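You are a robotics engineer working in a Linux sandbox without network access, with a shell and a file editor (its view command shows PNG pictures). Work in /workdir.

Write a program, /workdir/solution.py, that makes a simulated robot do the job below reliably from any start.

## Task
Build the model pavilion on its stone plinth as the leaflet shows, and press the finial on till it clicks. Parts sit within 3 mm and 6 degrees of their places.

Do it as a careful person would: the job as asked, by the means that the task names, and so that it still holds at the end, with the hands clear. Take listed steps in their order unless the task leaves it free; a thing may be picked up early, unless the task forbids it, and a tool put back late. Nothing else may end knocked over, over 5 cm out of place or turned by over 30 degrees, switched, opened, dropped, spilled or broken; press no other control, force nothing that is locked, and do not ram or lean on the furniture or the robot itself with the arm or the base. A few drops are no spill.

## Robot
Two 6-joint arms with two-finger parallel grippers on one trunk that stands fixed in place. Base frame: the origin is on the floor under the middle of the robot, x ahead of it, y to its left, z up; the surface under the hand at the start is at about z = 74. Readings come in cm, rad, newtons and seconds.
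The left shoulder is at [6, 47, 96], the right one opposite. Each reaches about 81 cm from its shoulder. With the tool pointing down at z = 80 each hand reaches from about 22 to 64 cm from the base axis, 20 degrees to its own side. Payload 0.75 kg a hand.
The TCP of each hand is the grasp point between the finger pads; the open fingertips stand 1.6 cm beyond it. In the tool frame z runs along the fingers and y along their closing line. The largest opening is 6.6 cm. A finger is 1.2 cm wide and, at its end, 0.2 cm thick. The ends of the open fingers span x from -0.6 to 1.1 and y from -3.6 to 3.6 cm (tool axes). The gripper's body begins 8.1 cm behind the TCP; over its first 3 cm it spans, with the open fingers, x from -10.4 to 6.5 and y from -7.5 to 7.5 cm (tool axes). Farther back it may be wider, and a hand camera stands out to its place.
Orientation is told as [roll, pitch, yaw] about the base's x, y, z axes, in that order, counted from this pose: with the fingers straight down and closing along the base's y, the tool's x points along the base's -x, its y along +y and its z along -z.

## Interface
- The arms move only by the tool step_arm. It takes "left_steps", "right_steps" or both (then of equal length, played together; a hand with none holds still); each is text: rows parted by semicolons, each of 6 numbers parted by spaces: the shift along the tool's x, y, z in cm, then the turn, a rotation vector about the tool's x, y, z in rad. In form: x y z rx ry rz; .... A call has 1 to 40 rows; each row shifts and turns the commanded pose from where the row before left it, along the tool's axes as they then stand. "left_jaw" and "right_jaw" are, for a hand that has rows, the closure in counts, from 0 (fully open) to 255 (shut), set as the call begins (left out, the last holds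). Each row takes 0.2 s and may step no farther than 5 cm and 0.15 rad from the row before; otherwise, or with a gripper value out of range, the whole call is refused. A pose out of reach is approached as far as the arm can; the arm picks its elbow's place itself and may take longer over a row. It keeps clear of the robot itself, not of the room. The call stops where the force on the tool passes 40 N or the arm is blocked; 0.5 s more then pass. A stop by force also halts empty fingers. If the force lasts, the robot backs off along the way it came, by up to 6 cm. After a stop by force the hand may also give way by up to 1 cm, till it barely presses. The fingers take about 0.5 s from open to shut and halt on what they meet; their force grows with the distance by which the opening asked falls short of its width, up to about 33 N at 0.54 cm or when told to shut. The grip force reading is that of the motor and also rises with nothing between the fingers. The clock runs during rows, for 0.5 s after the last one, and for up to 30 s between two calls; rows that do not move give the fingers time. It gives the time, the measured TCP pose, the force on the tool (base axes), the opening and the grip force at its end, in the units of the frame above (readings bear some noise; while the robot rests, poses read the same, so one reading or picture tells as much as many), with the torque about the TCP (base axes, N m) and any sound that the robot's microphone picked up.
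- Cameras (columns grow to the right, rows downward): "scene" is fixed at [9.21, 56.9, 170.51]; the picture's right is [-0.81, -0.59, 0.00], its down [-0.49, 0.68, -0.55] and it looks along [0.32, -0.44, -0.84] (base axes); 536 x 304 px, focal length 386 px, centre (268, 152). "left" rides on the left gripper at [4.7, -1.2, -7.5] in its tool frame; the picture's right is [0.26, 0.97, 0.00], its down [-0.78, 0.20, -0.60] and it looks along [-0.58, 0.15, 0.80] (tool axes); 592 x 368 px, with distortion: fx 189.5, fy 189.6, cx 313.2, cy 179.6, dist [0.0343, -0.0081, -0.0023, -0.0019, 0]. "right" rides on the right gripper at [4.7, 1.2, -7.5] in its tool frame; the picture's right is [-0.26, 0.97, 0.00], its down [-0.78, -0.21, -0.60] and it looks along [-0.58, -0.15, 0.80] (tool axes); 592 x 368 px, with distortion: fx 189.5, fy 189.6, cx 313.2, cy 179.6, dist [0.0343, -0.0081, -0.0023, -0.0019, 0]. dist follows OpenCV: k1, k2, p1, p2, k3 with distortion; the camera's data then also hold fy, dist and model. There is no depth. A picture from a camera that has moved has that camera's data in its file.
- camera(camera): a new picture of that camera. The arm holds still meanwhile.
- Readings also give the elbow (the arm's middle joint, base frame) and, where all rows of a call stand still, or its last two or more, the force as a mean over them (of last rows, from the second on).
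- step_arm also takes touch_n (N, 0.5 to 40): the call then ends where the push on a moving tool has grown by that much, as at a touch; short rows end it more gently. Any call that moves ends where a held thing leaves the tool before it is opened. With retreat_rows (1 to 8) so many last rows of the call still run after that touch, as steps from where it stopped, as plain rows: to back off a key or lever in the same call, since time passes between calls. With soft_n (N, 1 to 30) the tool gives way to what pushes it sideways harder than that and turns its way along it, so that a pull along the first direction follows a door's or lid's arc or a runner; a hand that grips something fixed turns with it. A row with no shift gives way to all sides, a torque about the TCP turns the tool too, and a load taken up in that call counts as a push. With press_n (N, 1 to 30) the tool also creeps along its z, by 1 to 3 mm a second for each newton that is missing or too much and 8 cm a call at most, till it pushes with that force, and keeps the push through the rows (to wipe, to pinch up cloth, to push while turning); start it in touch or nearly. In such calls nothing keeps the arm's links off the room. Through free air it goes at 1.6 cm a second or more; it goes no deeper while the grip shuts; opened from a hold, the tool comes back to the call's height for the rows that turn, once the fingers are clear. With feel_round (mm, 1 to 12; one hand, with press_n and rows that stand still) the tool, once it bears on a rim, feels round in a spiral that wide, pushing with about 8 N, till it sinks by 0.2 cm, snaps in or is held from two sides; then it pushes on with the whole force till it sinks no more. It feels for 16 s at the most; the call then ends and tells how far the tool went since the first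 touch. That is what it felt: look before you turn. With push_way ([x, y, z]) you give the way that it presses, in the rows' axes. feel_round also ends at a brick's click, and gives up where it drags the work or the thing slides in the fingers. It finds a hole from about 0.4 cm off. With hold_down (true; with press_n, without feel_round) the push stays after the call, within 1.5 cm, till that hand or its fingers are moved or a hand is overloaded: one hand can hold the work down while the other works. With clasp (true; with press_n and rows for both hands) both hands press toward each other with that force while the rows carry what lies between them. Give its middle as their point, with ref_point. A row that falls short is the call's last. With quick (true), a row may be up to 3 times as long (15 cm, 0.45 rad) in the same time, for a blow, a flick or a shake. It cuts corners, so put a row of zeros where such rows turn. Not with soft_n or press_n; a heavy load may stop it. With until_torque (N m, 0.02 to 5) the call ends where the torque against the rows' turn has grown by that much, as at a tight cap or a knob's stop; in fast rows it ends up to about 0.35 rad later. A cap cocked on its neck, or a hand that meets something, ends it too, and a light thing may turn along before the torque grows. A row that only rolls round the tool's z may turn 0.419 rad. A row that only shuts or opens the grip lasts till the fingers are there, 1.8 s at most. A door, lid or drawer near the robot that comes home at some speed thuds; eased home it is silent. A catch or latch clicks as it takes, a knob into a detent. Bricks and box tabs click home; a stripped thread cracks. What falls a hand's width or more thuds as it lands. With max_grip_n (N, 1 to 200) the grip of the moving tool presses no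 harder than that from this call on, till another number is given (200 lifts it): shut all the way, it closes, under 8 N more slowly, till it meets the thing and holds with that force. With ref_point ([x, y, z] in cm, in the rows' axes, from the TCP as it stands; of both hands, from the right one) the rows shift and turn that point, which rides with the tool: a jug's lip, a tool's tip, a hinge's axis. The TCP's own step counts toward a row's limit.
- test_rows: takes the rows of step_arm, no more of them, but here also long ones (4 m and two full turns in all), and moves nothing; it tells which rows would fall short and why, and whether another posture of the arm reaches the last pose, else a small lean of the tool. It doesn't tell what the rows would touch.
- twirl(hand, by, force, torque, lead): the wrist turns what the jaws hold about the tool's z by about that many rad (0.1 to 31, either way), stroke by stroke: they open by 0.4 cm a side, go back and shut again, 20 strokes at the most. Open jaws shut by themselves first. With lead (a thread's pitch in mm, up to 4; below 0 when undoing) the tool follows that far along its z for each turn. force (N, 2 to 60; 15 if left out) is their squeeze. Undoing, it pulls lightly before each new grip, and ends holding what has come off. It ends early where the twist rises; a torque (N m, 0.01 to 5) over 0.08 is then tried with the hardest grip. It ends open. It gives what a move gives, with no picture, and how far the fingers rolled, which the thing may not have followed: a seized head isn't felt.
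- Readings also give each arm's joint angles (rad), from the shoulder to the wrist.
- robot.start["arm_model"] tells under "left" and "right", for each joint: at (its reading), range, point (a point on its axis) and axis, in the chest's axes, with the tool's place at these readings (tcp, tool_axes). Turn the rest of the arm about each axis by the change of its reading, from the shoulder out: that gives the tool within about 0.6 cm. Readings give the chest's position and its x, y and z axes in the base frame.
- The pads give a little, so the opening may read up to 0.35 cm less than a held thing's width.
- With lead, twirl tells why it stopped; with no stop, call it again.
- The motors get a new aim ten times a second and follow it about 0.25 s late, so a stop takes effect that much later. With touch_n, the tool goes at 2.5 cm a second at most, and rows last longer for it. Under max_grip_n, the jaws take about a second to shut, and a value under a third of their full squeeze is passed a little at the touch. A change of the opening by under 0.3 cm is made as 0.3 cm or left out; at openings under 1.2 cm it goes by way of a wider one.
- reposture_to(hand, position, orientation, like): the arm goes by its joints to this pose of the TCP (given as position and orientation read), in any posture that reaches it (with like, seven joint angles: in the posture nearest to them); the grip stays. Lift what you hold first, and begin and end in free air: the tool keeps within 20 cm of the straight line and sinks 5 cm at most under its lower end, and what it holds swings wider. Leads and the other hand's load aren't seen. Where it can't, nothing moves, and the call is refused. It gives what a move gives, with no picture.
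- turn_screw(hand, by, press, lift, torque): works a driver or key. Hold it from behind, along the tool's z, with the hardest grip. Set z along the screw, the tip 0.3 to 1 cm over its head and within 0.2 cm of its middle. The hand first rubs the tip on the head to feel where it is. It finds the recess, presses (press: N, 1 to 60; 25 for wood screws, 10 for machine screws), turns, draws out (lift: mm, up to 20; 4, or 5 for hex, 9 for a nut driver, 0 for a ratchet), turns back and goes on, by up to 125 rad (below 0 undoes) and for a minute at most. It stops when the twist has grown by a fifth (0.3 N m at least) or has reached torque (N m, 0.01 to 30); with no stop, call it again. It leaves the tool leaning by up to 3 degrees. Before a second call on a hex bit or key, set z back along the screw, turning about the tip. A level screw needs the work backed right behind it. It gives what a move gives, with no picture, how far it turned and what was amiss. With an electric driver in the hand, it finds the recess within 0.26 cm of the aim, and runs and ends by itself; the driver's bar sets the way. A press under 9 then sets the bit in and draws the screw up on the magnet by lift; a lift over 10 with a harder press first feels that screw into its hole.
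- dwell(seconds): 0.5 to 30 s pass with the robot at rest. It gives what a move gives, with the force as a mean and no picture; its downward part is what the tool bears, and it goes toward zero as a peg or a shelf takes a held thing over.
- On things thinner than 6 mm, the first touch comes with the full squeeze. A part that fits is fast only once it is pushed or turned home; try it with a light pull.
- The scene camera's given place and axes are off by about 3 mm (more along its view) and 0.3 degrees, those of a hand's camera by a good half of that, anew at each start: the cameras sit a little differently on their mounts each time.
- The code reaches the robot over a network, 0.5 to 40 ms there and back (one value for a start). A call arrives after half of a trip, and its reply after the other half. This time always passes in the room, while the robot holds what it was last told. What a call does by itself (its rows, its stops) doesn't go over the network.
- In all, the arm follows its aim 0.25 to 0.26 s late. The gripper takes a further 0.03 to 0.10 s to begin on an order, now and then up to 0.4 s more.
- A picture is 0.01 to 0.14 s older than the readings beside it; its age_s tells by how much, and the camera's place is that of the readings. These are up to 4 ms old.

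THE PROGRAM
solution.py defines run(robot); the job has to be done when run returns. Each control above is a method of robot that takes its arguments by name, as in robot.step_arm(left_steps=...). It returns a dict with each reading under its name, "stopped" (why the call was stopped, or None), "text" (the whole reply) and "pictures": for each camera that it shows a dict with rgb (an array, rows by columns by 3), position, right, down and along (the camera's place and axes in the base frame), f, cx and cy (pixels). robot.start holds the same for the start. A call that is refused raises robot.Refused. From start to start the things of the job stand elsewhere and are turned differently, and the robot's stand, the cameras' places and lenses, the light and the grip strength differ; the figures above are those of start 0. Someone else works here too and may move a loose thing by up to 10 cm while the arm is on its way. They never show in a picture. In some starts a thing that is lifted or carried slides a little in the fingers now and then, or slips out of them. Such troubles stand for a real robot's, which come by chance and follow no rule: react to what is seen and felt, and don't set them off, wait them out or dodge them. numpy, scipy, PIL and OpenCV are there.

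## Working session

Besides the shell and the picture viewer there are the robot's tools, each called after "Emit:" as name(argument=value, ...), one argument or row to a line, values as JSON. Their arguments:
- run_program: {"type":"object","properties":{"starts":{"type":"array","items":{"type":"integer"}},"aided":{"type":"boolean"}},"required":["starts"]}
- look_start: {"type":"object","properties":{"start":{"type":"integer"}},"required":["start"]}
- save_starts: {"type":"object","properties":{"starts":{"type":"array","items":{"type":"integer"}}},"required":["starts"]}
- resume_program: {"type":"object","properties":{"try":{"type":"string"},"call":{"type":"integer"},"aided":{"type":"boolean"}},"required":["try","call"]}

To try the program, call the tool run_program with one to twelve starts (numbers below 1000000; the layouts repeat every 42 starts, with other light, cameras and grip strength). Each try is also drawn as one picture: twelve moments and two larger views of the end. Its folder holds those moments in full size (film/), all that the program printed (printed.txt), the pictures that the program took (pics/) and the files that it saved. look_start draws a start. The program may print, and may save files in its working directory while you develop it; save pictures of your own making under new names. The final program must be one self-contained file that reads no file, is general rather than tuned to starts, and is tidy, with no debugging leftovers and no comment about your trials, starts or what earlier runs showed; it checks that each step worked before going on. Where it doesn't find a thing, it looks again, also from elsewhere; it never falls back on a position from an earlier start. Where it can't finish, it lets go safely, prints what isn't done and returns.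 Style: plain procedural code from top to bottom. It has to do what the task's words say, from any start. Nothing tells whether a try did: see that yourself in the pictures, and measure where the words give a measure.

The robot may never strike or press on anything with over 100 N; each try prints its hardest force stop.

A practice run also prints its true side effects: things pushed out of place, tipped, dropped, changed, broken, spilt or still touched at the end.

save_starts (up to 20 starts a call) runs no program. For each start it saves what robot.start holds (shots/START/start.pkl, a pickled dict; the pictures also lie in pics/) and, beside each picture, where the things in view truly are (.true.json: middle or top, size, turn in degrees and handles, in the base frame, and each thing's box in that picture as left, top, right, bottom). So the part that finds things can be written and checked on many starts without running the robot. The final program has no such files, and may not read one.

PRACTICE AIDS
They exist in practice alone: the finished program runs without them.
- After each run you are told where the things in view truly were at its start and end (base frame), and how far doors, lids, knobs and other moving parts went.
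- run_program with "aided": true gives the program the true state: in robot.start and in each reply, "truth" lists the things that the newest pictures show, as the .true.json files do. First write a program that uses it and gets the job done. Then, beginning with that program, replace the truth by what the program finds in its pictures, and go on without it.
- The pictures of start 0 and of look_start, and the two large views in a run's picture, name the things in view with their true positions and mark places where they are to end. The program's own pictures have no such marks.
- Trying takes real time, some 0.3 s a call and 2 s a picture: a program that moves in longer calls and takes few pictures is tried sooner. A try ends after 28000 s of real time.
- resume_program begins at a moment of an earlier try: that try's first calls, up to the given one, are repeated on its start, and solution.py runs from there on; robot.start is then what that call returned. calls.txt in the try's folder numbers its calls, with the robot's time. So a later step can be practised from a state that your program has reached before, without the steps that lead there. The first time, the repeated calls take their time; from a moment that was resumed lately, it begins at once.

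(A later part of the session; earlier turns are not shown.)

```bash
                                  for costs in (placing + 0.25 * misses, passing, stopping))
    cheapest = min(placing.min(), passing.min(), stopping.min(initial=np.inf))
    note('  move_on', placing.min(), passing.min(), stopping.min(initial=np.inf))
    if np.isinf(cheapest):
        set_aside(world, arm)
    elif cheapest == placing.min():
        seat(world, arm, dict(slot, place=slot['place'] @ symmetries(kind)[placing.argmin()]), misses)
    elif cheapest == passing.min():
        hand_over(world, arm, passing)
    else:
        put_down(world, arm, stops[stopping.argmin()])


def fill(world, slot):
    """Gets a part into a slot, going on from whatever has become of it; tells whether one sits there."""
    kind, plan = slot['kind'], None
    for count in range(ROUNDS):
        misses = max(count - 1, 0)
        for thing in world['lost']:
            if thing['kind'] in (kind, 'plinth') and not any(seek(world, thing) for _ in range(2)):
                return False
        holders = [arm for arm in world['arms'].values() if arm['held']]
        parts = [thing for thing in world['things'] if thing['kind'] == kind and thing.get('site') != 'plinth']
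        for part in parts:
            if not holders and height_over(world, slot, part) < 0.3 and (kind != 'finial' or world['clicked']):
                part.update(site='plinth', place=slot['place'], pose=world['plinth']['pose'] @ slot['place'])
                return True
        with contextlib.suppress(Slipped):
            if holders:
                move_on(world, holders[0], slot, plan, misses)
            else:
                world['clicked'] = False
                plan = plan_for(world, parts, goal_of(world, slot), 0.2 * count)
                if np.isinf(plan['cost']):
                    return False
                pick_up(world, plan)
    return False


E
cat > src/90_run.py <<'E'
def open_slots(world):
    """The slots still to be filled, in the leaflet's order and the far ones of each step first."""
    base = world['plinth']['pose']
    shoulder = min(SHOULDER.values(), key=lambda point: length(point - base[:3, 3]))
    return [slot for step in STEPS
            for slot in sorted(step, key=lambda slot: -length((base @ slot['place'])[:3, 3] - shoulder))
            if not any(np.allclose(thing['place'], slot['place']) for thing in on_site(world, 'plinth'))]


def make_world(robot):
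    arms = {hand: {'hand': hand, 'errors': np.zeros(18), 'drift': np.eye(4), 'sag': np.zeros(6), 'held': None,
                   'lag': USUAL_LAG, 'doubt': (0.3 * USUAL_LAG[:, None, None]) ** 2 * np.eye(2),
                   'grip': None, 'fixed': False, 'lens': lens(robot.start['pictures'][hand])} for hand in HANDS}
    world = {'robot': robot, 'arms': arms, 'things': [], 'lost': [], 'clicked': False, 'random': np.random.default_rng(0)}
    take_readings(world, robot.start)
    for arm in arms.values():
        arm['command'] = forward(arm['joints'])
    return world


def build(world):
    """Fills the slots in order, as far as it can; gives the kinds of the parts that are left."""
    for slot in open_slots(world):
        if not fill(world, slot):
            break
    return [slot['kind'] for slot in open_slots(world)]


def withdraw(world):
    """Empties the hands and takes them clear of the work."""
    for arm in world['arms'].values():
        if arm['held']:
            with contextlib.suppress(Slipped):
                set_aside(world, arm)
    for arm in world['arms'].values():
        with contextlib.suppress(Slipped):
            park(world, arm)


def run(robot):
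    world = make_world(robot)
    if any(survey(world, offset) for offset in (0, 0.15, -0.12)):
        left = build(world)
        print('Not done. Still to be placed: ' + ', '.join(left) if left else 'The pavilion is built.')
    else:
        print('Not done: the plinth was not found, so nothing has been built.')
    withdraw(world)
E
cd dev && python3 - <<'E'
from ed import *
rep(10,"import functools","import contextlib\nimport functools")
# ---- parts
rep(30,"""'rackful': (0,), 'leaflet': (0,)}.items()}
BEAM_ROLLS = shift(0.7 * Z) @ spin(X, QUARTER * np.arange(4)) @ shift(-0.7 * Z)
""","""'plinth': (0,), 'rackful': (0,), 'leaflet': (0,)}.items()}
LOOK_ALIKES = {kind: shift(height * Z) @ turns @ shift(-height * Z) for kind, height, turns in (
    ('plinth', 0, spin(Z, QUARTER * np.arange(4))),
    ('table', 2.3, [UPRIGHT, OVERTURNED]),
    ('railing', 2.1, [UPRIGHT, OVERTURNED]),
    ('column', 5.1, [UPRIGHT, OVERTURNED]),
    ('beam', 0.7, spin(X, QUARTER * np.arange(4))),
    ('lantern', 1.9, np.r_[spin(X, QUARTER * np.arange(4)), spin(Y, [-QUARTER, QUARTER])]),
    ('finial', 1.1, spin(Y, np.arange(6) * np.pi / 3)))}
SEE_THROUGH = {
    'railing': np.array([[x, 0, z] for x in np.linspace(-3.5, 3.5, 29) for z in (2.8, 3.05)]),
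    'beam': np.array([[end + x, y, 1.3] for end in (-BAY, BAY) for x in (-0.4, 0, 0.4) for y in (-0.7, 0.7)])}
""")
rep(70,"for roll in BEAM_ROLLS for x in (-7, -3.7, 0, 3.7, 7)])),","for roll in LOOK_ALIKES['beam'] for x in (-7, -3.7, 0, 3.7, 7)])),")
# ---- motion
fn(50,'strain','''
class Slipped(Exception):
    """A part has left the fingers."""


def strain(joints, grace=0.0):
    """How near postures are to the joints' limits; infinite where they are beyond them by more than grace."""
    margin = np.minimum(joints - LOWEST, HIGHEST - joints) / EASY_MARGIN
    return np.where(margin.min(-1) < -grace, np.inf, (np.maximum(1 - margin, 0) ** 2).sum(-1))
''')
rep(50,'''    """Notes where the arms are, and whether they still hold their parts."""''','''    """Notes where the arms and the parts in their hands are."""''')
rep(50,'''        if arm['held'] and arm['width'] < 0.15:
            lose(world, arm['held'])
''','')
rep(50,'''    for arm in world['arms'].values():
        if arm['held'] is part:
            arm['held'] = None
''','''    if part.get('site') == 'rack':
        del part['site']
    for arm in world['arms'].values():
        if arm['held'] is part:
            arm['held'] = None
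            raise Slipped
''')
rep(50,'''        if reply['stopped'] or 'approached as far as' in reply['text']:
            arm['command'], arm['sag'] = forward(arm['joints']), usual_sag(arm['joints'])
            return False
        learn_friction(arm, before)
''','''        halted = reply['stopped'] or 'approached as far as' in reply['text']
        if halted:
            arm['command'], arm['sag'] = forward(arm['joints']), usual_sag(arm['joints'])
        for holder in world['arms'].values():
            if holder['held'] and holder['width'] < 0.15:
                lose(world, holder['held'])
        if halted:
            return False
        learn_friction(arm, before)
''')
fn(50,'joint_effects','''
def joint_effects(arm, point):
    """For each joint: the step that a point of the held part makes as it turns."""
    here, *moved = tool_pose(arm, arm['joints'] + 1e-4 * np.eye(7, 6, -1)) @ arm['grip'] @ shift(point)
    return np.array([difference(pose, here) for pose in moved]) / 1e-4
''')
rep(50,"def poise(world, arm, step, weights):","def poise(world, arm, point, step, weights):")
rep(50,"joint_effects(arm)[3:] * weights","joint_effects(arm, point)[3:] @ weights")
rep(50,"effects @ (step * weights))]","effects @ (step @ weights))]")
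rep(50,"def creep(world, arm, step, weights):","def creep(world, arm, point, step, weights):")
rep(50,"arm['command'], joint_effects(arm)","arm['command'], joint_effects(arm, point)")
rep(50,"@ effects - step) * weights","@ effects - step) @ weights")
# ---- search
rep(60,"YAWS = spin(Z, np.radians(np.arange(0, 360, 7.5)))\n","""TUMBLED = np.diag([0.7, 0.7, 0.7, 0.2, 0.2, 0.2])
YAWS = spin(Z, np.radians(np.arange(0, 360, 7.5)))
SHOWS_TOO = {'red': ('railing', 'column', 'lantern', 'large roof', 'small roof'),
             'green': ('beam', 'large roof', 'small roof'), 'yellow': ('large roof', 'small roof', 'finial'),
             'stone': ('plinth', 'table', 'lantern'), 'gold': ('beam', 'large roof', 'small roof')}
""")
fn(60,'colour_volume','''
def colour_volume(views, bounds, masked=(), known=()):
    """For a grid of points: how much of each colour the views show there, beside masked things and before known ones."""
    axes = [np.arange(low, high, CELL) for low, high in bounds.T]
    total = np.zeros((len(views[0]['maps']), *map(len, axes)), np.float32)
    weights = np.full_like(total[0], 0.8 if known else 0.1)
    for view in views:
        view = dict(view, blind=view['blind'] | silhouette(view, masked))
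        shadowed = dict(view, blind=silhouette(view, known))
        for level, z in enumerate(axes[2]):
            sheet = np.stack(np.meshgrid(*axes[:2], z, indexing='ij'), -1)[:, :, 0]
            pixels, shown = in_sight(view, sheet)
            if known:
                doubtful = shown & ~in_sight(shadowed, sheet)[1]
                shown[doubtful] = first_hits(view['pose'][:3, 3], sheet[doubtful], known)[0] > 1
            weight = shown * 1500 / ((sheet - view['pose'][:3, 3]) ** 2 + 100).sum(-1)
            total[..., level] += np.stack([sample(colour_map, pixels) for colour_map in view['maps']]) * weight
            weights[..., level] += weight
    return {'values': total / weights, 'low': bounds[0]}
''')
fn(60,'stands_clear','''
def stands_clear(kind, pose, known, overlap):
    """Whether no more of a thing than the share overlap lies within known things."""
    room = gaps(carry(pose, np.vstack([SHAPES[kind]['middle'], SHAPES[kind]['probes']])), known)
    return room[0] > 0.7 - overlap and (room < 0).mean() < overlap


def main_colour(kind):
    return [body['colour'] for body in SHAPES[kind]['solids'] if body['colour'] != 'tan'][-1]


def depth_in(kind, points):
    """How far points lie within the part of a kind that has its main colour."""
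    return -np.min([body_gaps(body, points) for body in SHAPES[kind]['solids'] if body['colour'] == main_colour(kind)], 0)
''')
fn(60,'colour_marks','''
def colour_marks(kind, rest):
    """The points that should and should not have a kind's main colour when it lies on the table in this pose."""
    corners = carry(rest, SHAPES[kind]['points'])
    cloud = np.random.default_rng(0).uniform(corners.min(0), np.minimum(corners.max(0), TABLE_Z + 7), (2000, 3))
    within = cloud[depth_in(kind, carry(inverse(rest), cloud)) > 0.1][:80]
    if kind == 'leaflet':
        return carry(inverse(rest), within), np.array([[x, 2 if abs(x) > 22 else -3, 0.3] for x in np.arange(-27, 28, 1.5)])
    footprint = ConvexHull((corners[:, None, :2] + circle(1.1, 8)).reshape(-1, 2))
    border = footprint.points[np.r_[footprint.vertices, footprint.vertices[0]]]
    way = np.r_[0, np.cumsum(length(np.diff(border, axis=0)))]
    beside = np.stack([np.interp(np.linspace(0, way[-1], 36), way, axis) for axis in border.T], 1)
    return carry(inverse(rest), within), carry(inverse(rest), at_height(beside, within[:, 2].mean()))
''')
fn(60,'proposals','''
def likeliest(volume, kind, seeds, trials):
    """Poses, the best first, that match the colours: each trial, a pose with its marks, is tried at each seed cell."""
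    values = volume['values'][COLOURS.index(main_colour(kind))]
    strides = np.array(values.strides) // values.itemsize

    def colour_at(pose, points):
        offsets = (carry(pose, points) / CELL).round().astype(int) @ strides
        return values.take((seeds @ strides)[:, None] + offsets, mode='clip').mean(1)

    scores = np.array([colour_at(pose, within) - 0.8 * colour_at(pose, beside) for pose, within, beside in trials])
    which, score = scores.argmax(0), scores.max(0)
    while score.max(initial=0) > 0.1:
        best = score.argmax()
        yield shift(volume['low'] + seeds[best] * CELL) @ trials[which[best]][0]
        score[length(seeds - seeds[best]) * CELL < (0.8 if seeds[:, 2].any() else 2)] = 0


def proposals(volume, kind, turns, known, count):
    """The poses on the table, clear of known things, in which a kind best matches the colours."""
    side = int(SHAPES[kind]['radius']) + 1
    from_above = volume['values'][COLOURS.index(main_colour(kind)), :, :, :8].max(2)
    seeds = np.argwhere(cv2.blur(from_above, (side, side))[..., None] > 0.08)
    trials = []
    for rest in rests(kind, turns):
        marks = colour_marks(kind, rest)
        trials += [(shift(-volume['low'] * Z) @ yaw @ rest, *marks) for yaw in YAWS if kind != 'leaflet' or yaw[0, 1] > 0.7]
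    poses = likeliest(volume, kind, seeds[(seeds % (3 if kind == 'leaflet' else 1) == 0).all(1)], trials)
    return list(itertools.islice((pose for pose in poses if stands_clear(kind, pose, known, 0.1)), count))


def tumbled_proposals(volume, kind, known, count):
    """The poses, at any height and turned any way, in which a kind best matches the colours."""
    middle, radius = SHAPES[kind]['middle'], SHAPES[kind]['radius']
    cloud = middle + np.random.default_rng(0).uniform(-1, 1, (40000, 3)) * (radius + 1)
    depth = depth_in(kind, cloud)
    marks = cloud[depth > 0.1][:70], cloud[np.abs(depth + 0.8) < 0.2][:70]
    blurred = uniform_filter(volume['values'][COLOURS.index(main_colour(kind))] ** 2, 3 + 2 * int(radius / 3))
    seeds = np.transpose(np.unravel_index(blurred.argsort(None)[-500:], blurred.shape))
    turns = np.tile(UPRIGHT, (5000, 1, 1))
    turns[:, :3, :3] = Rotation.random(len(turns), np.random.default_rng(0)).as_matrix()
    poses = likeliest(volume, kind, seeds, [(turn, *marks) for turn in turns @ shift(-middle)])
    return list(itertools.islice((pose for pose in poses if stands_clear(kind, pose, known + [ROOM], 0.55)), count))
''')
rep(10,"from scipy.optimize","from scipy.ndimage import uniform_filter\nfrom scipy.optimize")
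fn(60,'look_alikes','''
def look_alikes(kind, pose):
    """The poses in which a kind looks nearly as it does in this one, and lies as low."""
    poses = pose @ LOOK_ALIKES.get(kind, [UPRIGHT])
    lowest = carry(poses, SHAPES[kind]['points'])[..., 2].min(1)
    return shift(np.outer(lowest[0] - lowest, Z)) @ poses
''')
fn(60,'notch_green','''
def blocked_view(views, thing, known):
    """How much of its colour the views show where they should look through a beam's notches or a railing's bars."""
    kind, pose = thing['kind'], thing['pose']
    points = carry(pose, SEE_THROUGH[kind])
    total, weights = 0.5e-6, 1e-6
    for view in views:
        eye = view['pose'][:3, 3]
        pixels, shown = in_sight(view, points)
        shown &= first_hits(eye, points, known + view['blockers'])[0] > 1
        shown &= np.isinf(first_hits(eye, points - 0.2 * pose[:3, 2], [thing] * (kind == 'beam'))[0])
        weight = shown * (((points - eye) @ pose[:3, 1]) / length(points - eye) ** 2) ** 2
        total += sample(view['maps'][COLOURS.index(main_colour(kind))], pixels[None])[0] @ weight
        weights += weight.sum()
    return total / weights
''')
fn(60,'best_match','''
def fitted(views, kind, pose, known, slack):
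    """A thing fitted from this pose, the share of it that agrees with the views, and its merit among look-alikes."""
    thing = make_thing(kind, pose)
    near = nearest_views(views, thing)
    fit(near, [([thing], slack)], known + [thing], (7, 5, 3, 2), VIEW_SLACK)
    good, count = tally(near, [thing], known + [thing])
    share, merit = good / max(count, 12), 2 * good - count
    if kind in SEE_THROUGH:
        merit = 0.5 * share + 0.25 * (pose[2, 2] + 0.18) ** 2 - blocked_view(views, thing, known)
    return thing, share, merit


def best_match(views, kind, poses, known, astray):
    """Fits a kind from each of these poses; gives the thing that agrees best with the views, and how well.

    A thing that has gone astray may lie any way up, and on other things.
    """
    best = None, 0.0
    for pose in poses:
        if astray:
            pose = fitted(views, kind, pose, known, TUMBLED)[0]['pose']
        alikes = look_alikes(kind, pose) if astray or kind in ('plinth', 'beam', 'finial') else [pose]
        thing, share, _ = max((fitted(views, kind, alike, known, TUMBLED if astray else ON_TABLE) for alike in alikes),
                              key=lambda trial: trial[2])
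        if share > best[1] and stands_clear(kind, thing['pose'], known + [ROOM] * astray, 0.55 if astray else 0.1):
            best = thing, share
        if best[1] > (0.75 if astray else 0.6):
            break
    return best
''')
rep(60,"pose @ look_alikes('plinth')","pose @ LOOK_ALIKES['plinth']",2)
rep(60,'''    for hand, arm in world['arms'].items():
        for heading,''','''    for hand, arm in world['arms'].items():
        if arm['held']:
            continue
        for heading,''')
rep(60,'''    views = overview(world, offset)
''','''    for arm in world['arms'].values():
        arm['errors'] = np.zeros(len(ERROR_SPREAD))
    views = overview(world, offset)
''')
rep(60,'''        thing, share = best_match(views, kind, poses, things)
        if share < 0.3 and kind != 'leaflet':
            continue
        if kind == 'rackful':
            things += [make_thing(name, thing['pose'] @ place) for name, place in [('rack', UPRIGHT)] + IN_RACK]
        elif thing:
            things.append(thing)
''','''        thing, share = best_match(views, kind, poses, things, False)
        if share < (0.01 if kind == 'leaflet' else 0.3):
            if kind in ('leaflet', 'rackful'):
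                return False
            world['lost'].append(make_thing(kind, poses[0] if poses else plinth['pose']))
        elif kind == 'rackful':
            things += [dict(make_thing(name, thing['pose'] @ place), site='rack', place=place)
                       for name, place in [('rack', UPRIGHT)] + IN_RACK]
        else:
            things.append(thing)
''')
rep(60,'''    volume = colour_volume(views, WORKTOP)
    things = world['things']
''','''    plinth.update(site='plinth', place=UPRIGHT)
    volume = colour_volume(views, WORKTOP)
    things = world['things']
''')
open('/workdir/src/60_search.py','a').write('''def find_in(views, lost, known, reach):
    """The thing within reach of where a lost one was last that is most like it, and how well it agrees."""
    kind, last = lost['kind'], middle_of(lost)
    masked = [thing for thing in known if thing['kind'] in ('leaflet', *SHOWS_TOO[main_colour(kind)])]
    volume = colour_volume(views, around(last, reach, max(10, last[2] - TABLE_Z + 3) if reach < 20 else 8), masked, known)
    poses = [lost['pose']] + proposals(volume, kind, RESTING[kind], known, 3)
    if kind == 'plinth':
        return best_match(views, kind, poses, known, False)
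    return best_match(views, kind, poses + tumbled_proposals(volume, kind, known, 6), known, True)


def seek(world, lost):
    """Looks for a lost thing, first near where it was last and then all over the table; tells whether it is found."""
    def close_views(place, near, far):
        arms = [arm for arm in world['arms'].values() if not arm['held']]
        return [view for arm in arms for view in views_around(world, arm, place, 3, near, far)]

    views = close_views((middle_of(lost) + TABLE_Z * Z) * [1, 1, 0.5], 22, 32)
    thing, share = find_in(views, lost, world['things'], 18) if views else (None, 0)
    if share < 0.5:
        views += overview(world, world['random'].uniform(-0.1, 0.15))
        thing, share = find_in(views, lost, world['things'], 200)
    if thing and share < 0.7:
        views += close_views(middle_of(thing), 16, 26)
        thing, share = find_in(nearest_views(views, thing, 8), thing, world['things'], 12)
    if share < 0.42:
        return False
    lost['pose'] = thing['pose']
    world['lost'], world['things'] = without(world['lost'], lost), world['things'] + [lost]
    return True


''')
# ---- grasps
rep(70,"HANDOVER_COST, STOP_COST = 1.5, 2.0\n","HANDOVER_COST, STOP_COST = 1.5, 2.0\nGRACE = 0.1\n")
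fn(70,'hold_costs','''
def hold_costs(arm, kind, poses, grasps, things, grace=0.0):
    """How awkward it is to take or leave a part in these poses with these grasps; infinite where an arm cannot.

    With grace, the margins that are kept in planning may be used up.
    """
    tools = poses @ grasps
    costs = strain(joints_for(arm, tools), grace)
    room = np.where(np.isfinite(costs), 1.0, -1.0)
    openings = np.broadcast_to(opening_for(kind, grasps), room.shape)
    for stage in tools, tools @ BACKED_OFF, tools @ shift(-3 * Z), shift(3 * Z) @ tools:
        able = room > -3 * grace
        joints, empty = joints_for(arm, stage[able]), dict(arm, width=openings[able], held=None)
        room[able] = np.minimum(room[able], np.where(strain(joints, grace) < np.inf, arm_room(empty, joints, things, 1), -1))
    costs = costs + 0.4 * (1 - room) + 2 * np.maximum(-room, 0) + 0.3 * np.maximum(tools[..., 2, 0], 0)
    return np.where(room > -3 * grace, costs, np.inf)
''')
fn(70,'place_costs','''
def place_costs(arm, kind, goal, grasps, things, grace=0.0):
    """The cost of putting a part at its goal, for each of its symmetries and each grasp."""
    return 3 * hold_costs(arm, kind, goal @ symmetries(kind)[:, None], grasps, things, grace) + wobble(grasps)
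''')
fn(70,'stops_for','''
def stops_for(world, kind, turns, things):
    """Poses on free parts of the table in which a part, resting in these ways, can be put down."""
    spots = np.array([[x, y, TABLE_Z + 1] for x in range(22, 62, 2) for y in range(-50, 51, 2)], float)
    stops = []
    for rest in rests(kind, turns):
        reach = length(carry(rest, SHAPES[kind]['points'])[:, :2]).max()
        room = np.minimum(gaps(spots, without(things, ROOM), 25), gaps(spots + 8 * Z, [ROOM], 25) + reach / 2) - reach
        room = np.minimum(room, spots[:, 0] - world['front'] - reach / 2 - 3)
        cramped = 100 * (room < 1) + 3 * np.maximum(5 - room, 0)
        chosen = [spots[(length(spots[:, :2] - wish) + cramped).argmin()] for wish in ([33, 0], [46, 28], [46, -28])]
        count = PINCHES[kind][1] if abs(rest[2, 2]) > 0.9 else 1
        yaws = spin(Z, np.arange(0, 2 * np.pi / count - 0.01, np.pi / 6))
        stops += [shift(spot * [1, 1, 0]) @ yaw @ rest for spot in chosen for yaw in yaws]
    return np.array(stops)
''')
s=open('/workdir/src/70_grasps.py').read()
i=s.index('def plan_for'); j=s.index('def slanting_pick')
open('/workdir/src/70_grasps.py','w').write(s[:i]+s[j:]+'''def plan_for(world, parts, goal, whim):
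    """The cheapest way to get one of these parts to its goal; whim is a random cost that varies the choice.

    'onward' tells for each hand and grasp what the rest of the way costs, and 'stops' with 'stop costs'
    the same for poses on the table. Handovers and stops are only weighed where they may pay.
    """
    parts = [part for part in parts if part['kind'] == 'beam' and part['pose'][2, 2] * goal[2, 2] > 0.5] or parts
    kind, arms = parts[0]['kind'], world['arms']
    grasps = grasps_of(kind)
    variants = symmetries(kind)[:, None] @ grasps
    things = [ROOM] + without(world['things'], *parts[:len(parts) == 1])
    onward = {hand: place_costs(arms[hand], kind, goal, grasps, things).min(0) for hand in HANDS}
    picks = [(part, hand, world['random'].uniform(0, whim, variants.shape[:2])
              + hold_costs(arms[hand], kind, part['pose'], variants, [ROOM] + without(world['things'], part)))
             for part in parts for hand in HANDS]
    plan = {'onward': onward, 'stops': np.zeros((0, 4, 4)), 'stop costs': np.zeros(0)}
    for bound in HANDOVER_COST + min(costs.min() for costs in onward.values()) + 0.3, 2 * STOP_COST, np.inf:
        part, hand, costs = min(((part, hand, costs + onward[hand]) for part, hand, costs in picks),
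                                key=lambda pick: pick[2].min())
        plan.update(part=part, arm=arms[hand], grasp=variants.reshape(-1, 4, 4)[costs.argmin()], cost=costs.min())
        if plan['cost'] < bound:
            return plan
        if bound == 2 * STOP_COST:
            turns = [shift(-goal[:3, 3]) @ goal]
            turns += [turn for turn in RESTING[kind][1:] if abs(turn[2, 2] - part['pose'][2, 2]) < 0.4]
            plan['stops'] = stops_for(world, kind, turns, things)
            holds = {hand: np.array([hold_costs(arms[hand], kind, stop, variants, things).min(0) for stop in plan['stops']])
                     for hand in HANDS}
        for hand in HANDS * 2:
            if len(plan['stops']):
                plan['stop costs'] = (STOP_COST * (3 if kind in ('railing', 'column') else 1)
                                      + np.min([holds[each] + onward[each] for each in HANDS], (0, 2)))
                onward[hand] = np.minimum(onward[hand], (holds[hand] + plan['stop costs'][:, None]).min(0))
            onward[hand] = np.minimum(onward[hand], (handover_costs(kind) + onward[OTHER[hand]]).min(1))
    return plan | slanting_pick(world, parts) if np.isfinite(plan['stop costs']).any() else plan


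''')
rep(70,"    return np.where(room > 0.6, HANDOVER_COST + 0.5 * ramp(-room, -2.5, -0.6), np.inf)","""    cost = HANDOVER_COST * (1 if kind in ('railing', 'column', 'beam') else 3)
    return np.where(room > 0.6, cost + 0.5 * ramp(-room, -2.5, -0.6), np.inf)""")
# ---- handling
rep(75,'''# ---------------------------------------------------------------- handling
''','''def grip_unchanged(world, arm):
    """Measures how a part lies in the hand; tells whether that is much as it was thought to."""
    before = arm['grip']
    if measure(world, [arm], [in_hand(arm)], 0 * VIEW_SLACK)[0] < 0.5:
        arm['grip'], arm['held']['pose'] = before, tool_pose(arm) @ before
    note('  grip', difference(arm['grip'], before) * [10, 10, 10, 1000, 1000, 1000])
    return length(difference(inverse(arm['grip']), inverse(before)) * [1, 1, 1, 4, 4, 4]) < 1


# ---------------------------------------------------------------- handling
''')
rep(75,'''    if measure(world, [arm], [([part], 0.5 * ON_TABLE)], VIEW_SLACK)[0] < 0.35:
''','''    groups = [([part], SEATED)] + site_groups(world, 'rack') if 'site' in part else [([part], LYING)]
    if measure(world, [arm], groups, 2 * VIEW_SLACK)[0] < 0.35:
''')
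rep(75,'''        arm['grip'] = inverse(plan['squared'])
''','''        arm['grip'] = inverse(plan['squared'])
    part.pop('site', None)
''')
rep(75,"[([part], IN_HAND)], [0 * VIEW_SLACK, 2 * VIEW_SLACK])[0] < 0.35:","[in_hand(giver)], [0 * VIEW_SLACK, 3 * VIEW_SLACK])[0] < 0.35:")
rep(75,"if not giver['held'] or not close_on","if not close_on")
rep(75,'''    if not travel(world, taker, joints_for(taker, part['pose'] @ grasps[which] @ BACKED_OFF), WIDE_OPEN):
''','''    if not (grip_unchanged(world, giver)
            and travel(world, taker, joints_for(taker, part['pose'] @ grasps[which] @ BACKED_OFF), WIDE_OPEN)):
''')
fn(75,'put_down','''
def put_down(world, arm, pose):
    """Sets a held part on the table."""
    part = arm['held']
    if not (travel(world, arm, joints_for(arm, shift(3 * Z) @ pose @ inverse(arm['grip']))) and grip_unchanged(world, arm)):
        return False
    for height in 0.7, -0.1:
        glide(world, arm, shift(height * Z) @ pose @ inverse(arm['grip']), 0.3)
    let_go(world, arm, arm['width'] + 1.7)
    part['pose'] = pose
    return True


def set_aside(world, arm):
    """Lays a held part on a free part of the table, in whatever way it can rest there."""
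    kind, things = arm['held']['kind'], [ROOM] + without(world['things'], arm['held'])
    turns = spin(X, QUARTER * np.arange(4)) if kind == 'beam' else RESTING[kind]
    stops = stops_for(world, kind, turns, things)[:, None] @ symmetries(kind)
    for _ in range(4):
        costs = hold_costs(arm, kind, stops, inverse(arm['grip']), things, GRACE)
        costs += world['random'].uniform(0, 0.5, costs.shape)
        if np.isinf(costs.min()) or put_down(world, arm, stops.reshape(-1, 4, 4)[costs.argmin()]):
            break
''')
E
cd /workdir; python3 dev/b4.py 0 5 11 > /tmp/a.txt & python3 dev/b4.py 37 6 > /tmp/b.txt; wait; cat /tmp/a.txt /tmp/b.txt | tr -s ' '
```

```text
0 98 table 0.63 0.75 0.85 old [-0.8 -0.4 0.5 -0. ] new [ -0.7 -0.4 0.5 -14.2] pl [-0.1 -0.1 -3.6] 1.2s
0 221 railin 0.76 0.88 0.74 old [-0.6 1.6 -0.3 16.5] new [0.4 0.1 0. 0. ] pl [ 0. -0.1 0.1] 0.7s
0 264 railin 0.74 0.91 0.74 old [-0.1 0.6 0.1 -5.9] new [-0.3 0.5 0.3 -6.5] pl [-0.2 0. -0.7] 0.7s
0 305 railin 0.73 0.93 0.82 old [ 0.7 0.3 0.1 -4.6] new [ 0.2 -0. 0.3 -2.8] pl [ 0. -0.2 -0.2] 0.9s
0 348 column 0.79 0.94 0.67 old [ 0.1 -0.2 -0.4 0. ] new [-0. -0.1 -0.3 -3.4] pl [ 0.1 -0.1 1.3] 1.9s
0 402 column 0.59 0.66 0.84 old [-0.3 -0.4 -0.8 0.6] new [-0.4 -0.5 -0.8 2.6] pl [-0.5 -0.1 -0.6] 2.9s
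0 538 column 0.41 0.74 0.71 old [-0.3 1.6 1.5 0.1] new [ 0.1 -0.9 -0.9 -17.6] pl [ 0.1 0.4 -0.8] 5.8s
0 586 column 0.52 0.87 0.74 old [-0.1 -0.3 -1.1 -0.3] new [ 0.1 -0.4 -1.2 9.7] pl [-0.1 -0.2 0.2] 5.1s
0 625 beam 0.82 0.77 0.67 old [-0.1 -0.8 -1.2 -8.5] new [ 0.2 -1.3 -1.3 -2. ] pl [ 0.2 -0.3 0.5] 3.2s
0 666 beam 0.82 0.81 0.85 old [-0.3 1.2 -0.7 -3. ] new [-1.3 1. -0.6 -2.1] pl [ 0.1 -0. 0.4] 1.0s
0 808 beam 0.70 0.75 0.68 old [-1.2 -0.3 -0.2 -4.4] new [-1.9 0.8 -0.4 3.1] pl [0.7 0.6 1.2] 4.2s
0 936 beam 0.82 0.72 0.68 old [ 0.3 0.6 -0.2 12.5] new [-0.7 0.2 -0. 5.1] pl [-0.1 -0.7 -1.2] 4.3s
0 1001 large 0.84 1.00 0.72 old [-2.7 -3.6 -2.2 10.9] new [-3.2 -2.9 -2.6 5. ] pl [ 2.4 0.8 -5.1] 1.9s
0 1049 lanter 0.83 0.74 0.63 old [ 0.1 -0.1 0.1 19.2] new [-0.4 -3. -0.1 21.8] pl [ 1. -0.1 6.4] 5.4s
0 1096 small 0.57 1.00 0.58 old [ 0.1 -0.2 -8.7 7.3] new [ 0.6 -6.4 -5.6 53.6] pl [ 1.1 -1.7 43.1] 10.8s
0 1137 small 0.53 1.00 0.52 old [ 0.1 0.2 -9. 4.3] new [-0.4 -2.8 -0.9 8.1] pl [ 0.8 -0. 3.8] 9.9s
5 102 table 0.56 0.94 0.88 old [-0.1 0.3 -0.3 -0. ] new [-0. 0.6 -0.5 3. ] pl [ 0.2 -0.1 3. ] 1.5s
5 144 railin 0.87 0.93 0.74 old [-1. 1.6 -0.5 10.6] new [-0.3 -0.5 0.2 4.6] pl [ 0.1 -0.1 0.9] 0.6s
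5 234 railin 0.78 0.94 0.82 old [ 0.1 -2.3 -0.1 9.1] new [ 0.6 -0.5 -0.1 9.5] pl [0.3 0.5 1.5] 0.4s
11 120 table 0.75 0.91 0.88 old [-0.8 -0.3 -0. -0.1] new [-0.7 -0.2 -0.1 -2. ] pl [0.3 0.3 0. ] 0.7s
11 186 railin 0.84 0.83 0.81 old [ 0.5 -0.2 -1.1 -6.4] new [ 0.3 0. -0.8 -4.4] pl [-0.2 -0.4 0.5] 0.3s
11 229 railin 0.80 0.85 0.81 old [ 1. -1.3 -0.3 -13.7] new [-0.4 0.2 -0.4 -2.8] pl [ 0.4 -0.1 1.2] 0.4s
11 305 railin 0.95 0.81 0.78 old [ 0.4 0.2 -0.7 12.8] new [-0.2 -0. -0.8 -0.2] pl [0.7 0.1 1.3] 0.5s
11 403 column 0.80 0.85 0.77 old [ 0.2 0.2 0.3 -0. ] new [ 0.3 0.2 -0.1 11.8] pl [ 0.4 -0. 1.7] 0.5s
11 441 column 0.71 0.83 0.75 old [-0.1 0.1 -0.2 0. ] new [-0.1 0. -0.3 1.9] pl [ 0.5 0.2 -1.2] 1.7s
11 512 column 0.86 0.88 0.78 old [-0.2 -0.7 0.3 0. ] new [ 0. -0.1 -0.3 -5.2] pl [0.7 0.6 2.4] 0.7s
11 553 column 0.70 0.82 0.77 old [-0.6 -2.6 0.4 -0. ] new [-0.3 -1.1 0.3 9.5] pl [ 0.4 -0.7 6.1] 2.2s
37 98 table 0.78 0.98 0.77 old [-0.1 0.2 -0.4 -0. ] new [-0.1 0.1 -0.4 15.2] pl [-0. 0.1 -1. ] 0.8s
37 248 railin 0.85 0.91 0.81 old [-1.2 0.4 -0.7 9.5] new [-0.4 -0.1 -0.8 -0.6] pl [-0.3 0.2 -1.2] 0.3s
37 291 railin 0.91 0.83 0.58 old [ -1.2 1.2 -1.5 -13.3] new [-0.4 -0.1 -1.2 0. ] pl [-0.4 0.1 -0. ] 2.3s
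37 335 railin 0.85 0.83 0.80 old [ 0.4 -1.2 -0.2 -15.8] new [-0.2 -1.3 -0. -5. ] pl [-0.2 -0.7 0.7] 0.4s
37 381 column 0.64 0.79 0.73 old [ 0. -0.1 -0.8 -0.3] new [ 0. 0.2 -0.6 11.4] pl [ 0.3 -0.1 0.1] 2.0s
37 438 column 0.51 0.79 0.82 old [ 0.1 0.3 -2.3 -0.1] new [ 0.2 0.3 -7.7 -11.9] pl [-0.2 -0.3 -0.2] 4.6s
37 491 column 0.81 0.85 0.64 old [-3.6 1.6 -1.1 -0. ] new [-0.4 0.5 -0.5 -1.2] pl [ 0.4 -0.4 2.1] 2.8s
6 107 table 0.92 0.95 0.88 old [-1.8 -0.9 0.2 0. ] new [-1.9 -0.9 0.3 -8.1] pl [-0.2 0.2 0.1] 0.2s
6 175 railin 0.69 0.72 0.70 old [ 0.1 1. 0. -8.9] new [ -0.1 -3.6 -0.9 -12.7] pl [ 0.2 -0.9 -1. ] 0.8s
6 218 railin 0.96 0.96 0.81 old [-0.6 0.3 0.1 6.2] new [0.3 1.1 0.4 2.9] pl [-0. 0.1 1.8] 0.4s
6 254 railin 0.77 0.92 0.84 old [ 0.8 -0.3 -0.5 8.6] new [-0.3 -0.7 0.3 9.5] pl [-0.1 0.1 -0.7] 0.4s
6 305 column 0.52 0.82 0.88 old [-0.4 1.5 -0.5 0. ] new [ 0.5 -0.5 -0.6 -4.2] pl [ 0.1 0.2 -1.9] 4.2s
6 351 column 0.59 0.74 0.69 old [ 0.6 -0.3 -0.2 0. ] new [ 0.6 -0.4 0.6 -2.1] pl [-0.2 -0.2 -0.8] 2.9s
6 391 column 0.42 0.63 0.83 old [-0.9 0.8 -1.8 -0. ] new [-0.4 -1.2 10.4 7. ] pl [-0.3 0.4 2.1] 7.2s
6 435 column 0.54 0.69 0.81 old [ 0.5 -0.5 -0.2 -0. ] new [ 0.2 0.2 -0.1 5.5] pl [-0.5 0.1 -1. ] 5.2s
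6 494 beam 0.79 0.71 0.72 old [ 0.4 -0.2 0.3 -0.8] new [ 0.2 -0.1 0.1 -8. ] pl [-0.1 -0.1 0.3] 2.3s
6 537 beam 0.84 0.72 0.65 old [-0.3 -0.4 -0.4 -2.9] new [-0.7 -1.2 -0.4 -7.7] pl [0.2 0.1 1.6] 4.0s
```

```bash
cd /workdir && ls -la . src dev && wc -l src/* && cat dev/build.sh
```

```text
.:
total 120
drwxr-xr-x  9 agent agent  4096 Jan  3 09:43 .
drwxr-xr-x 22 root  root   4096 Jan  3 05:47 ..
drwxr-xr-x  2 agent agent  4096 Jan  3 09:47 dev
drwxr-xr-x  2 agent agent  4096 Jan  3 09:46 pics
drwxr-xr-x 84 agent agent  4096 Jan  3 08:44 runs
drwxr-xr-x 42 agent agent  4096 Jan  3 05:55 shots
-rw-r--r--  1 agent agent 85831 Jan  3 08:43 solution.py
drwxr-xr-x  2 agent agent  4096 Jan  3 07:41 src
drwxr-xr-x  2 agent agent  4096 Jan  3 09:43 src_026
drwxr-xr-x  3 agent agent  4096 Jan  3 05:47 start0

dev:
total 288464
drwxr-xr-x 2 agent agent     4096 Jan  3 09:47 .
drwxr-xr-x 9 agent agent     4096 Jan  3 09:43 ..
-rw-r--r-- 1 agent agent     4384 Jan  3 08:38 R.npy
-rw-r--r-- 1 agent agent      485 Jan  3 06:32 X14.pkl
-rw-r--r-- 1 agent agent     2041 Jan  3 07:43 a.txt
-rw-r--r-- 1 agent agent  5014870 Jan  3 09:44 b1.pkl
-rw-r--r-- 1 agent agent     1173 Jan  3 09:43 b1.py
-rw-r--r-- 1 agent agent      509 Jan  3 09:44 b2.py
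-rw-r--r-- 1 agent agent      972 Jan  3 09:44 b3.py
-rw-r--r-- 1 agent agent      928 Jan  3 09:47 b4.py
-rw-r--r-- 1 agent agent     2440 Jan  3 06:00 base0.py
-rwxr-xr-x 1 agent agent      321 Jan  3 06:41 build.sh
-rw-r--r-- 1 agent agent     3826 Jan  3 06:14 cal0.py
-rw-r--r-- 1 agent agent      823 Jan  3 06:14 cal1.py
-rw-r--r-- 1 agent agent     2389 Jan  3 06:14 cal2.py
-rw-r--r-- 1 agent agent    25673 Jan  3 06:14 cal7.pkl
-rw-r--r-- 1 agent agent      927 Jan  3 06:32 col.py
-rw-r--r-- 1 agent agent     1851 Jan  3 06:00 e1.py
-rw-r--r-- 1 agent agent     1543 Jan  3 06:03 e2.py
-rw-r--r-- 1 agent agent      592 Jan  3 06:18 e3.py
-rw-r--r-- 1 agent agent      938 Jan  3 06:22 e4.py
-rw-r--r-- 1 agent agent     2883 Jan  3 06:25 e5.py
-rw-r--r-- 1 agent agent     1557 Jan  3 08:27 e6.py
-rw-r--r-- 1 agent agent      832 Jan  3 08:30 e7.py
-rw-r--r-- 1 agent agent     1729 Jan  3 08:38 e8.py
-rw-r--r-- 1 agent agent      620 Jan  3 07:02 ed.py
-rw-r--r-- 1 agent agent     1694 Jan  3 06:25 exp_common.py
-rw-r--r-- 1 agent agent      687 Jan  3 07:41 feas.py
-rw-r--r-- 1 agent agent     1811 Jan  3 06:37 fing.py
-rw-r--r-- 1 agent agent     7824 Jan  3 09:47 lab.py
-rw-r--r-- 1 agent agent     3321 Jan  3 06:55 lay11.pkl
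-rw-r--r-- 1 agent agent     3321 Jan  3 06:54 lay14.pkl
-rw-r--r-- 1 agent agent     3321 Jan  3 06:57 lay22.pkl
-rw-r--r-- 1 agent agent     3321 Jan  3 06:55 lay3.pkl
-rw-r--r-- 1 agent agent     3321 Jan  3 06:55 lay31.pkl
-rw-r--r-- 1 agent agent     3321 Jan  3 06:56 lay35.pkl
-rw-r--r-- 1 agent agent     3321 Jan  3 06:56 lay38.pkl
-rw-r--r-- 1 agent agent   241833 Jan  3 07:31 layouts.pkl
-rw-r--r-- 1 agent agent      874 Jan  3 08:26 low.py
-rw-r--r-- 1 agent agent     1708 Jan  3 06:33 m1.py
-rw-r--r-- 1 agent agent     2019 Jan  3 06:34 m2.py
-rw-r--r-- 1 agent agent     1983 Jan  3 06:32 meas0.py
-rw-r--r-- 1 agent agent      611 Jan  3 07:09 mk.py
-rw-r--r-- 1 agent agent      780 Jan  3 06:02 mont.py
-rw-r--r-- 1 agent agent      862 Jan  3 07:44 n.py
-rw-r--r-- 1 agent agent     2380 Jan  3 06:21 plinths.pkl
-rw-r--r-- 1 agent agent      779 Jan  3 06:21 plot.py
-rw-r--r-- 1 agent agent     1652 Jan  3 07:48 show.py
-rw-r--r-- 1 agent agent      656 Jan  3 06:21 showf.py
-rw-r--r-- 1 agent agent     1786 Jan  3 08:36 sim.py
-rw-r--r-- 1 agent agent     1626 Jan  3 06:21 stats1.py
-rw-r--r-- 1 agent agent 17461122 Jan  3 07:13 sv0.pkl
-rw-r--r-- 1 agent agent 13970134 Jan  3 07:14 sv100.pkl
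-rw-r--r-- 1 agent agent 17461122 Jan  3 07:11 sv11.pkl
-rw-r--r-- 1 agent agent 17461122 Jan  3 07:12 sv12.pkl
-rw-r--r-- 1 agent agent 13970134 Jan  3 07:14 sv14.pkl
-rw-r--r-- 1 agent agent 17461122 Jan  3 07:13 sv15.pkl
-rw-r--r-- 1 agent agent 17461122 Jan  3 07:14 sv16.pkl
-rw-r--r-- 1 agent agent 17461122 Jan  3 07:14 sv2.pkl
-rw-r--r-- 1 agent agent 17461122 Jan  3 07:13 sv22.pkl
-rw-r--r-- 1 agent agent 17461122 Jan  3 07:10 sv3.pkl
-rw-r--r-- 1 agent agent 17461122 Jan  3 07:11 sv31.pkl
-rw-r--r-- 1 agent agent 17461122 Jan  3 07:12 sv35.pkl
-rw-r--r-- 1 agent agent 17461122 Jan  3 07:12 sv38.pkl
-rw-r--r-- 1 agent agent 17461122 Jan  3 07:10 sv4.pkl
-rw-r--r-- 1 agent agent 17461122 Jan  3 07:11 sv6.pkl
-rw-r--r-- 1 agent agent 17461122 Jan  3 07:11 sv8.pkl
-rw-r--r-- 1 agent agent 17461122 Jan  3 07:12 sv9.pkl
-rw-r--r-- 1 agent agent     8216 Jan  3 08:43 t.py
-rw-r--r-- 1 agent agent     1275 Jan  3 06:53 t2.py
-rw-r--r-- 1 agent agent     3831 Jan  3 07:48 tail.py
-rw-r--r-- 1 agent agent      206 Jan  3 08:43 x1.py
-rw-r--r-- 1 agent agent     1094 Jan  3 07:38 x2.py

src:
total 128
drwxr-xr-x 2 agent agent  4096 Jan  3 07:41 .
drwxr-xr-x 9 agent agent  4096 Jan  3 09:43 ..
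-rw-r--r-- 1 agent agent  5218 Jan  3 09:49 10_head.py
-rw-r--r-- 1 agent agent  4354 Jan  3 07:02 20_solids.py
-rw-r--r-- 1 agent agent  8780 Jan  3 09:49 30_parts.py
-rw-r--r-- 1 agent agent 13140 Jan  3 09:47 40_vision.py
-rw-r--r-- 1 agent agent 13159 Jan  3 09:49 50_motion.py
-rw-r--r-- 1 agent agent 17845 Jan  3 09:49 60_search.py
-rw-r--r-- 1 agent agent  8754 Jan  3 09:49 70_grasps.py
-rw-r--r-- 1 agent agent  8125 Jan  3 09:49 75_handling.py
-rw-r--r-- 1 agent agent 13722 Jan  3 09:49 80_steps.py
-rw-r--r-- 1 agent agent  2052 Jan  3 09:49 90_run.py
  147 src/10_head.py
   96 src/20_solids.py
  153 src/30_parts.py
  236 src/40_vision.py
  263 src/50_motion.py
  337 src/60_search.py
  157 src/70_grasps.py
  168 src/75_handling.py
  249 src/80_steps.py
   47 src/90_run.py
 1853 total
#!/bin/bash
# build.sh [extra files]: development build; build.sh final: clean build
cd /workdir
if [ "$1" = final ]; then cat src/[0-9]*.py | sed -e :a -e '/^\n*$/{$d;N;ba' -e '}' > solution.py; else cat src/[0-9]*.py dev/tail.py "$@" > solution.py; fi
python3 -c "exec(open('solution.py').read())" && wc -l solution.py
```

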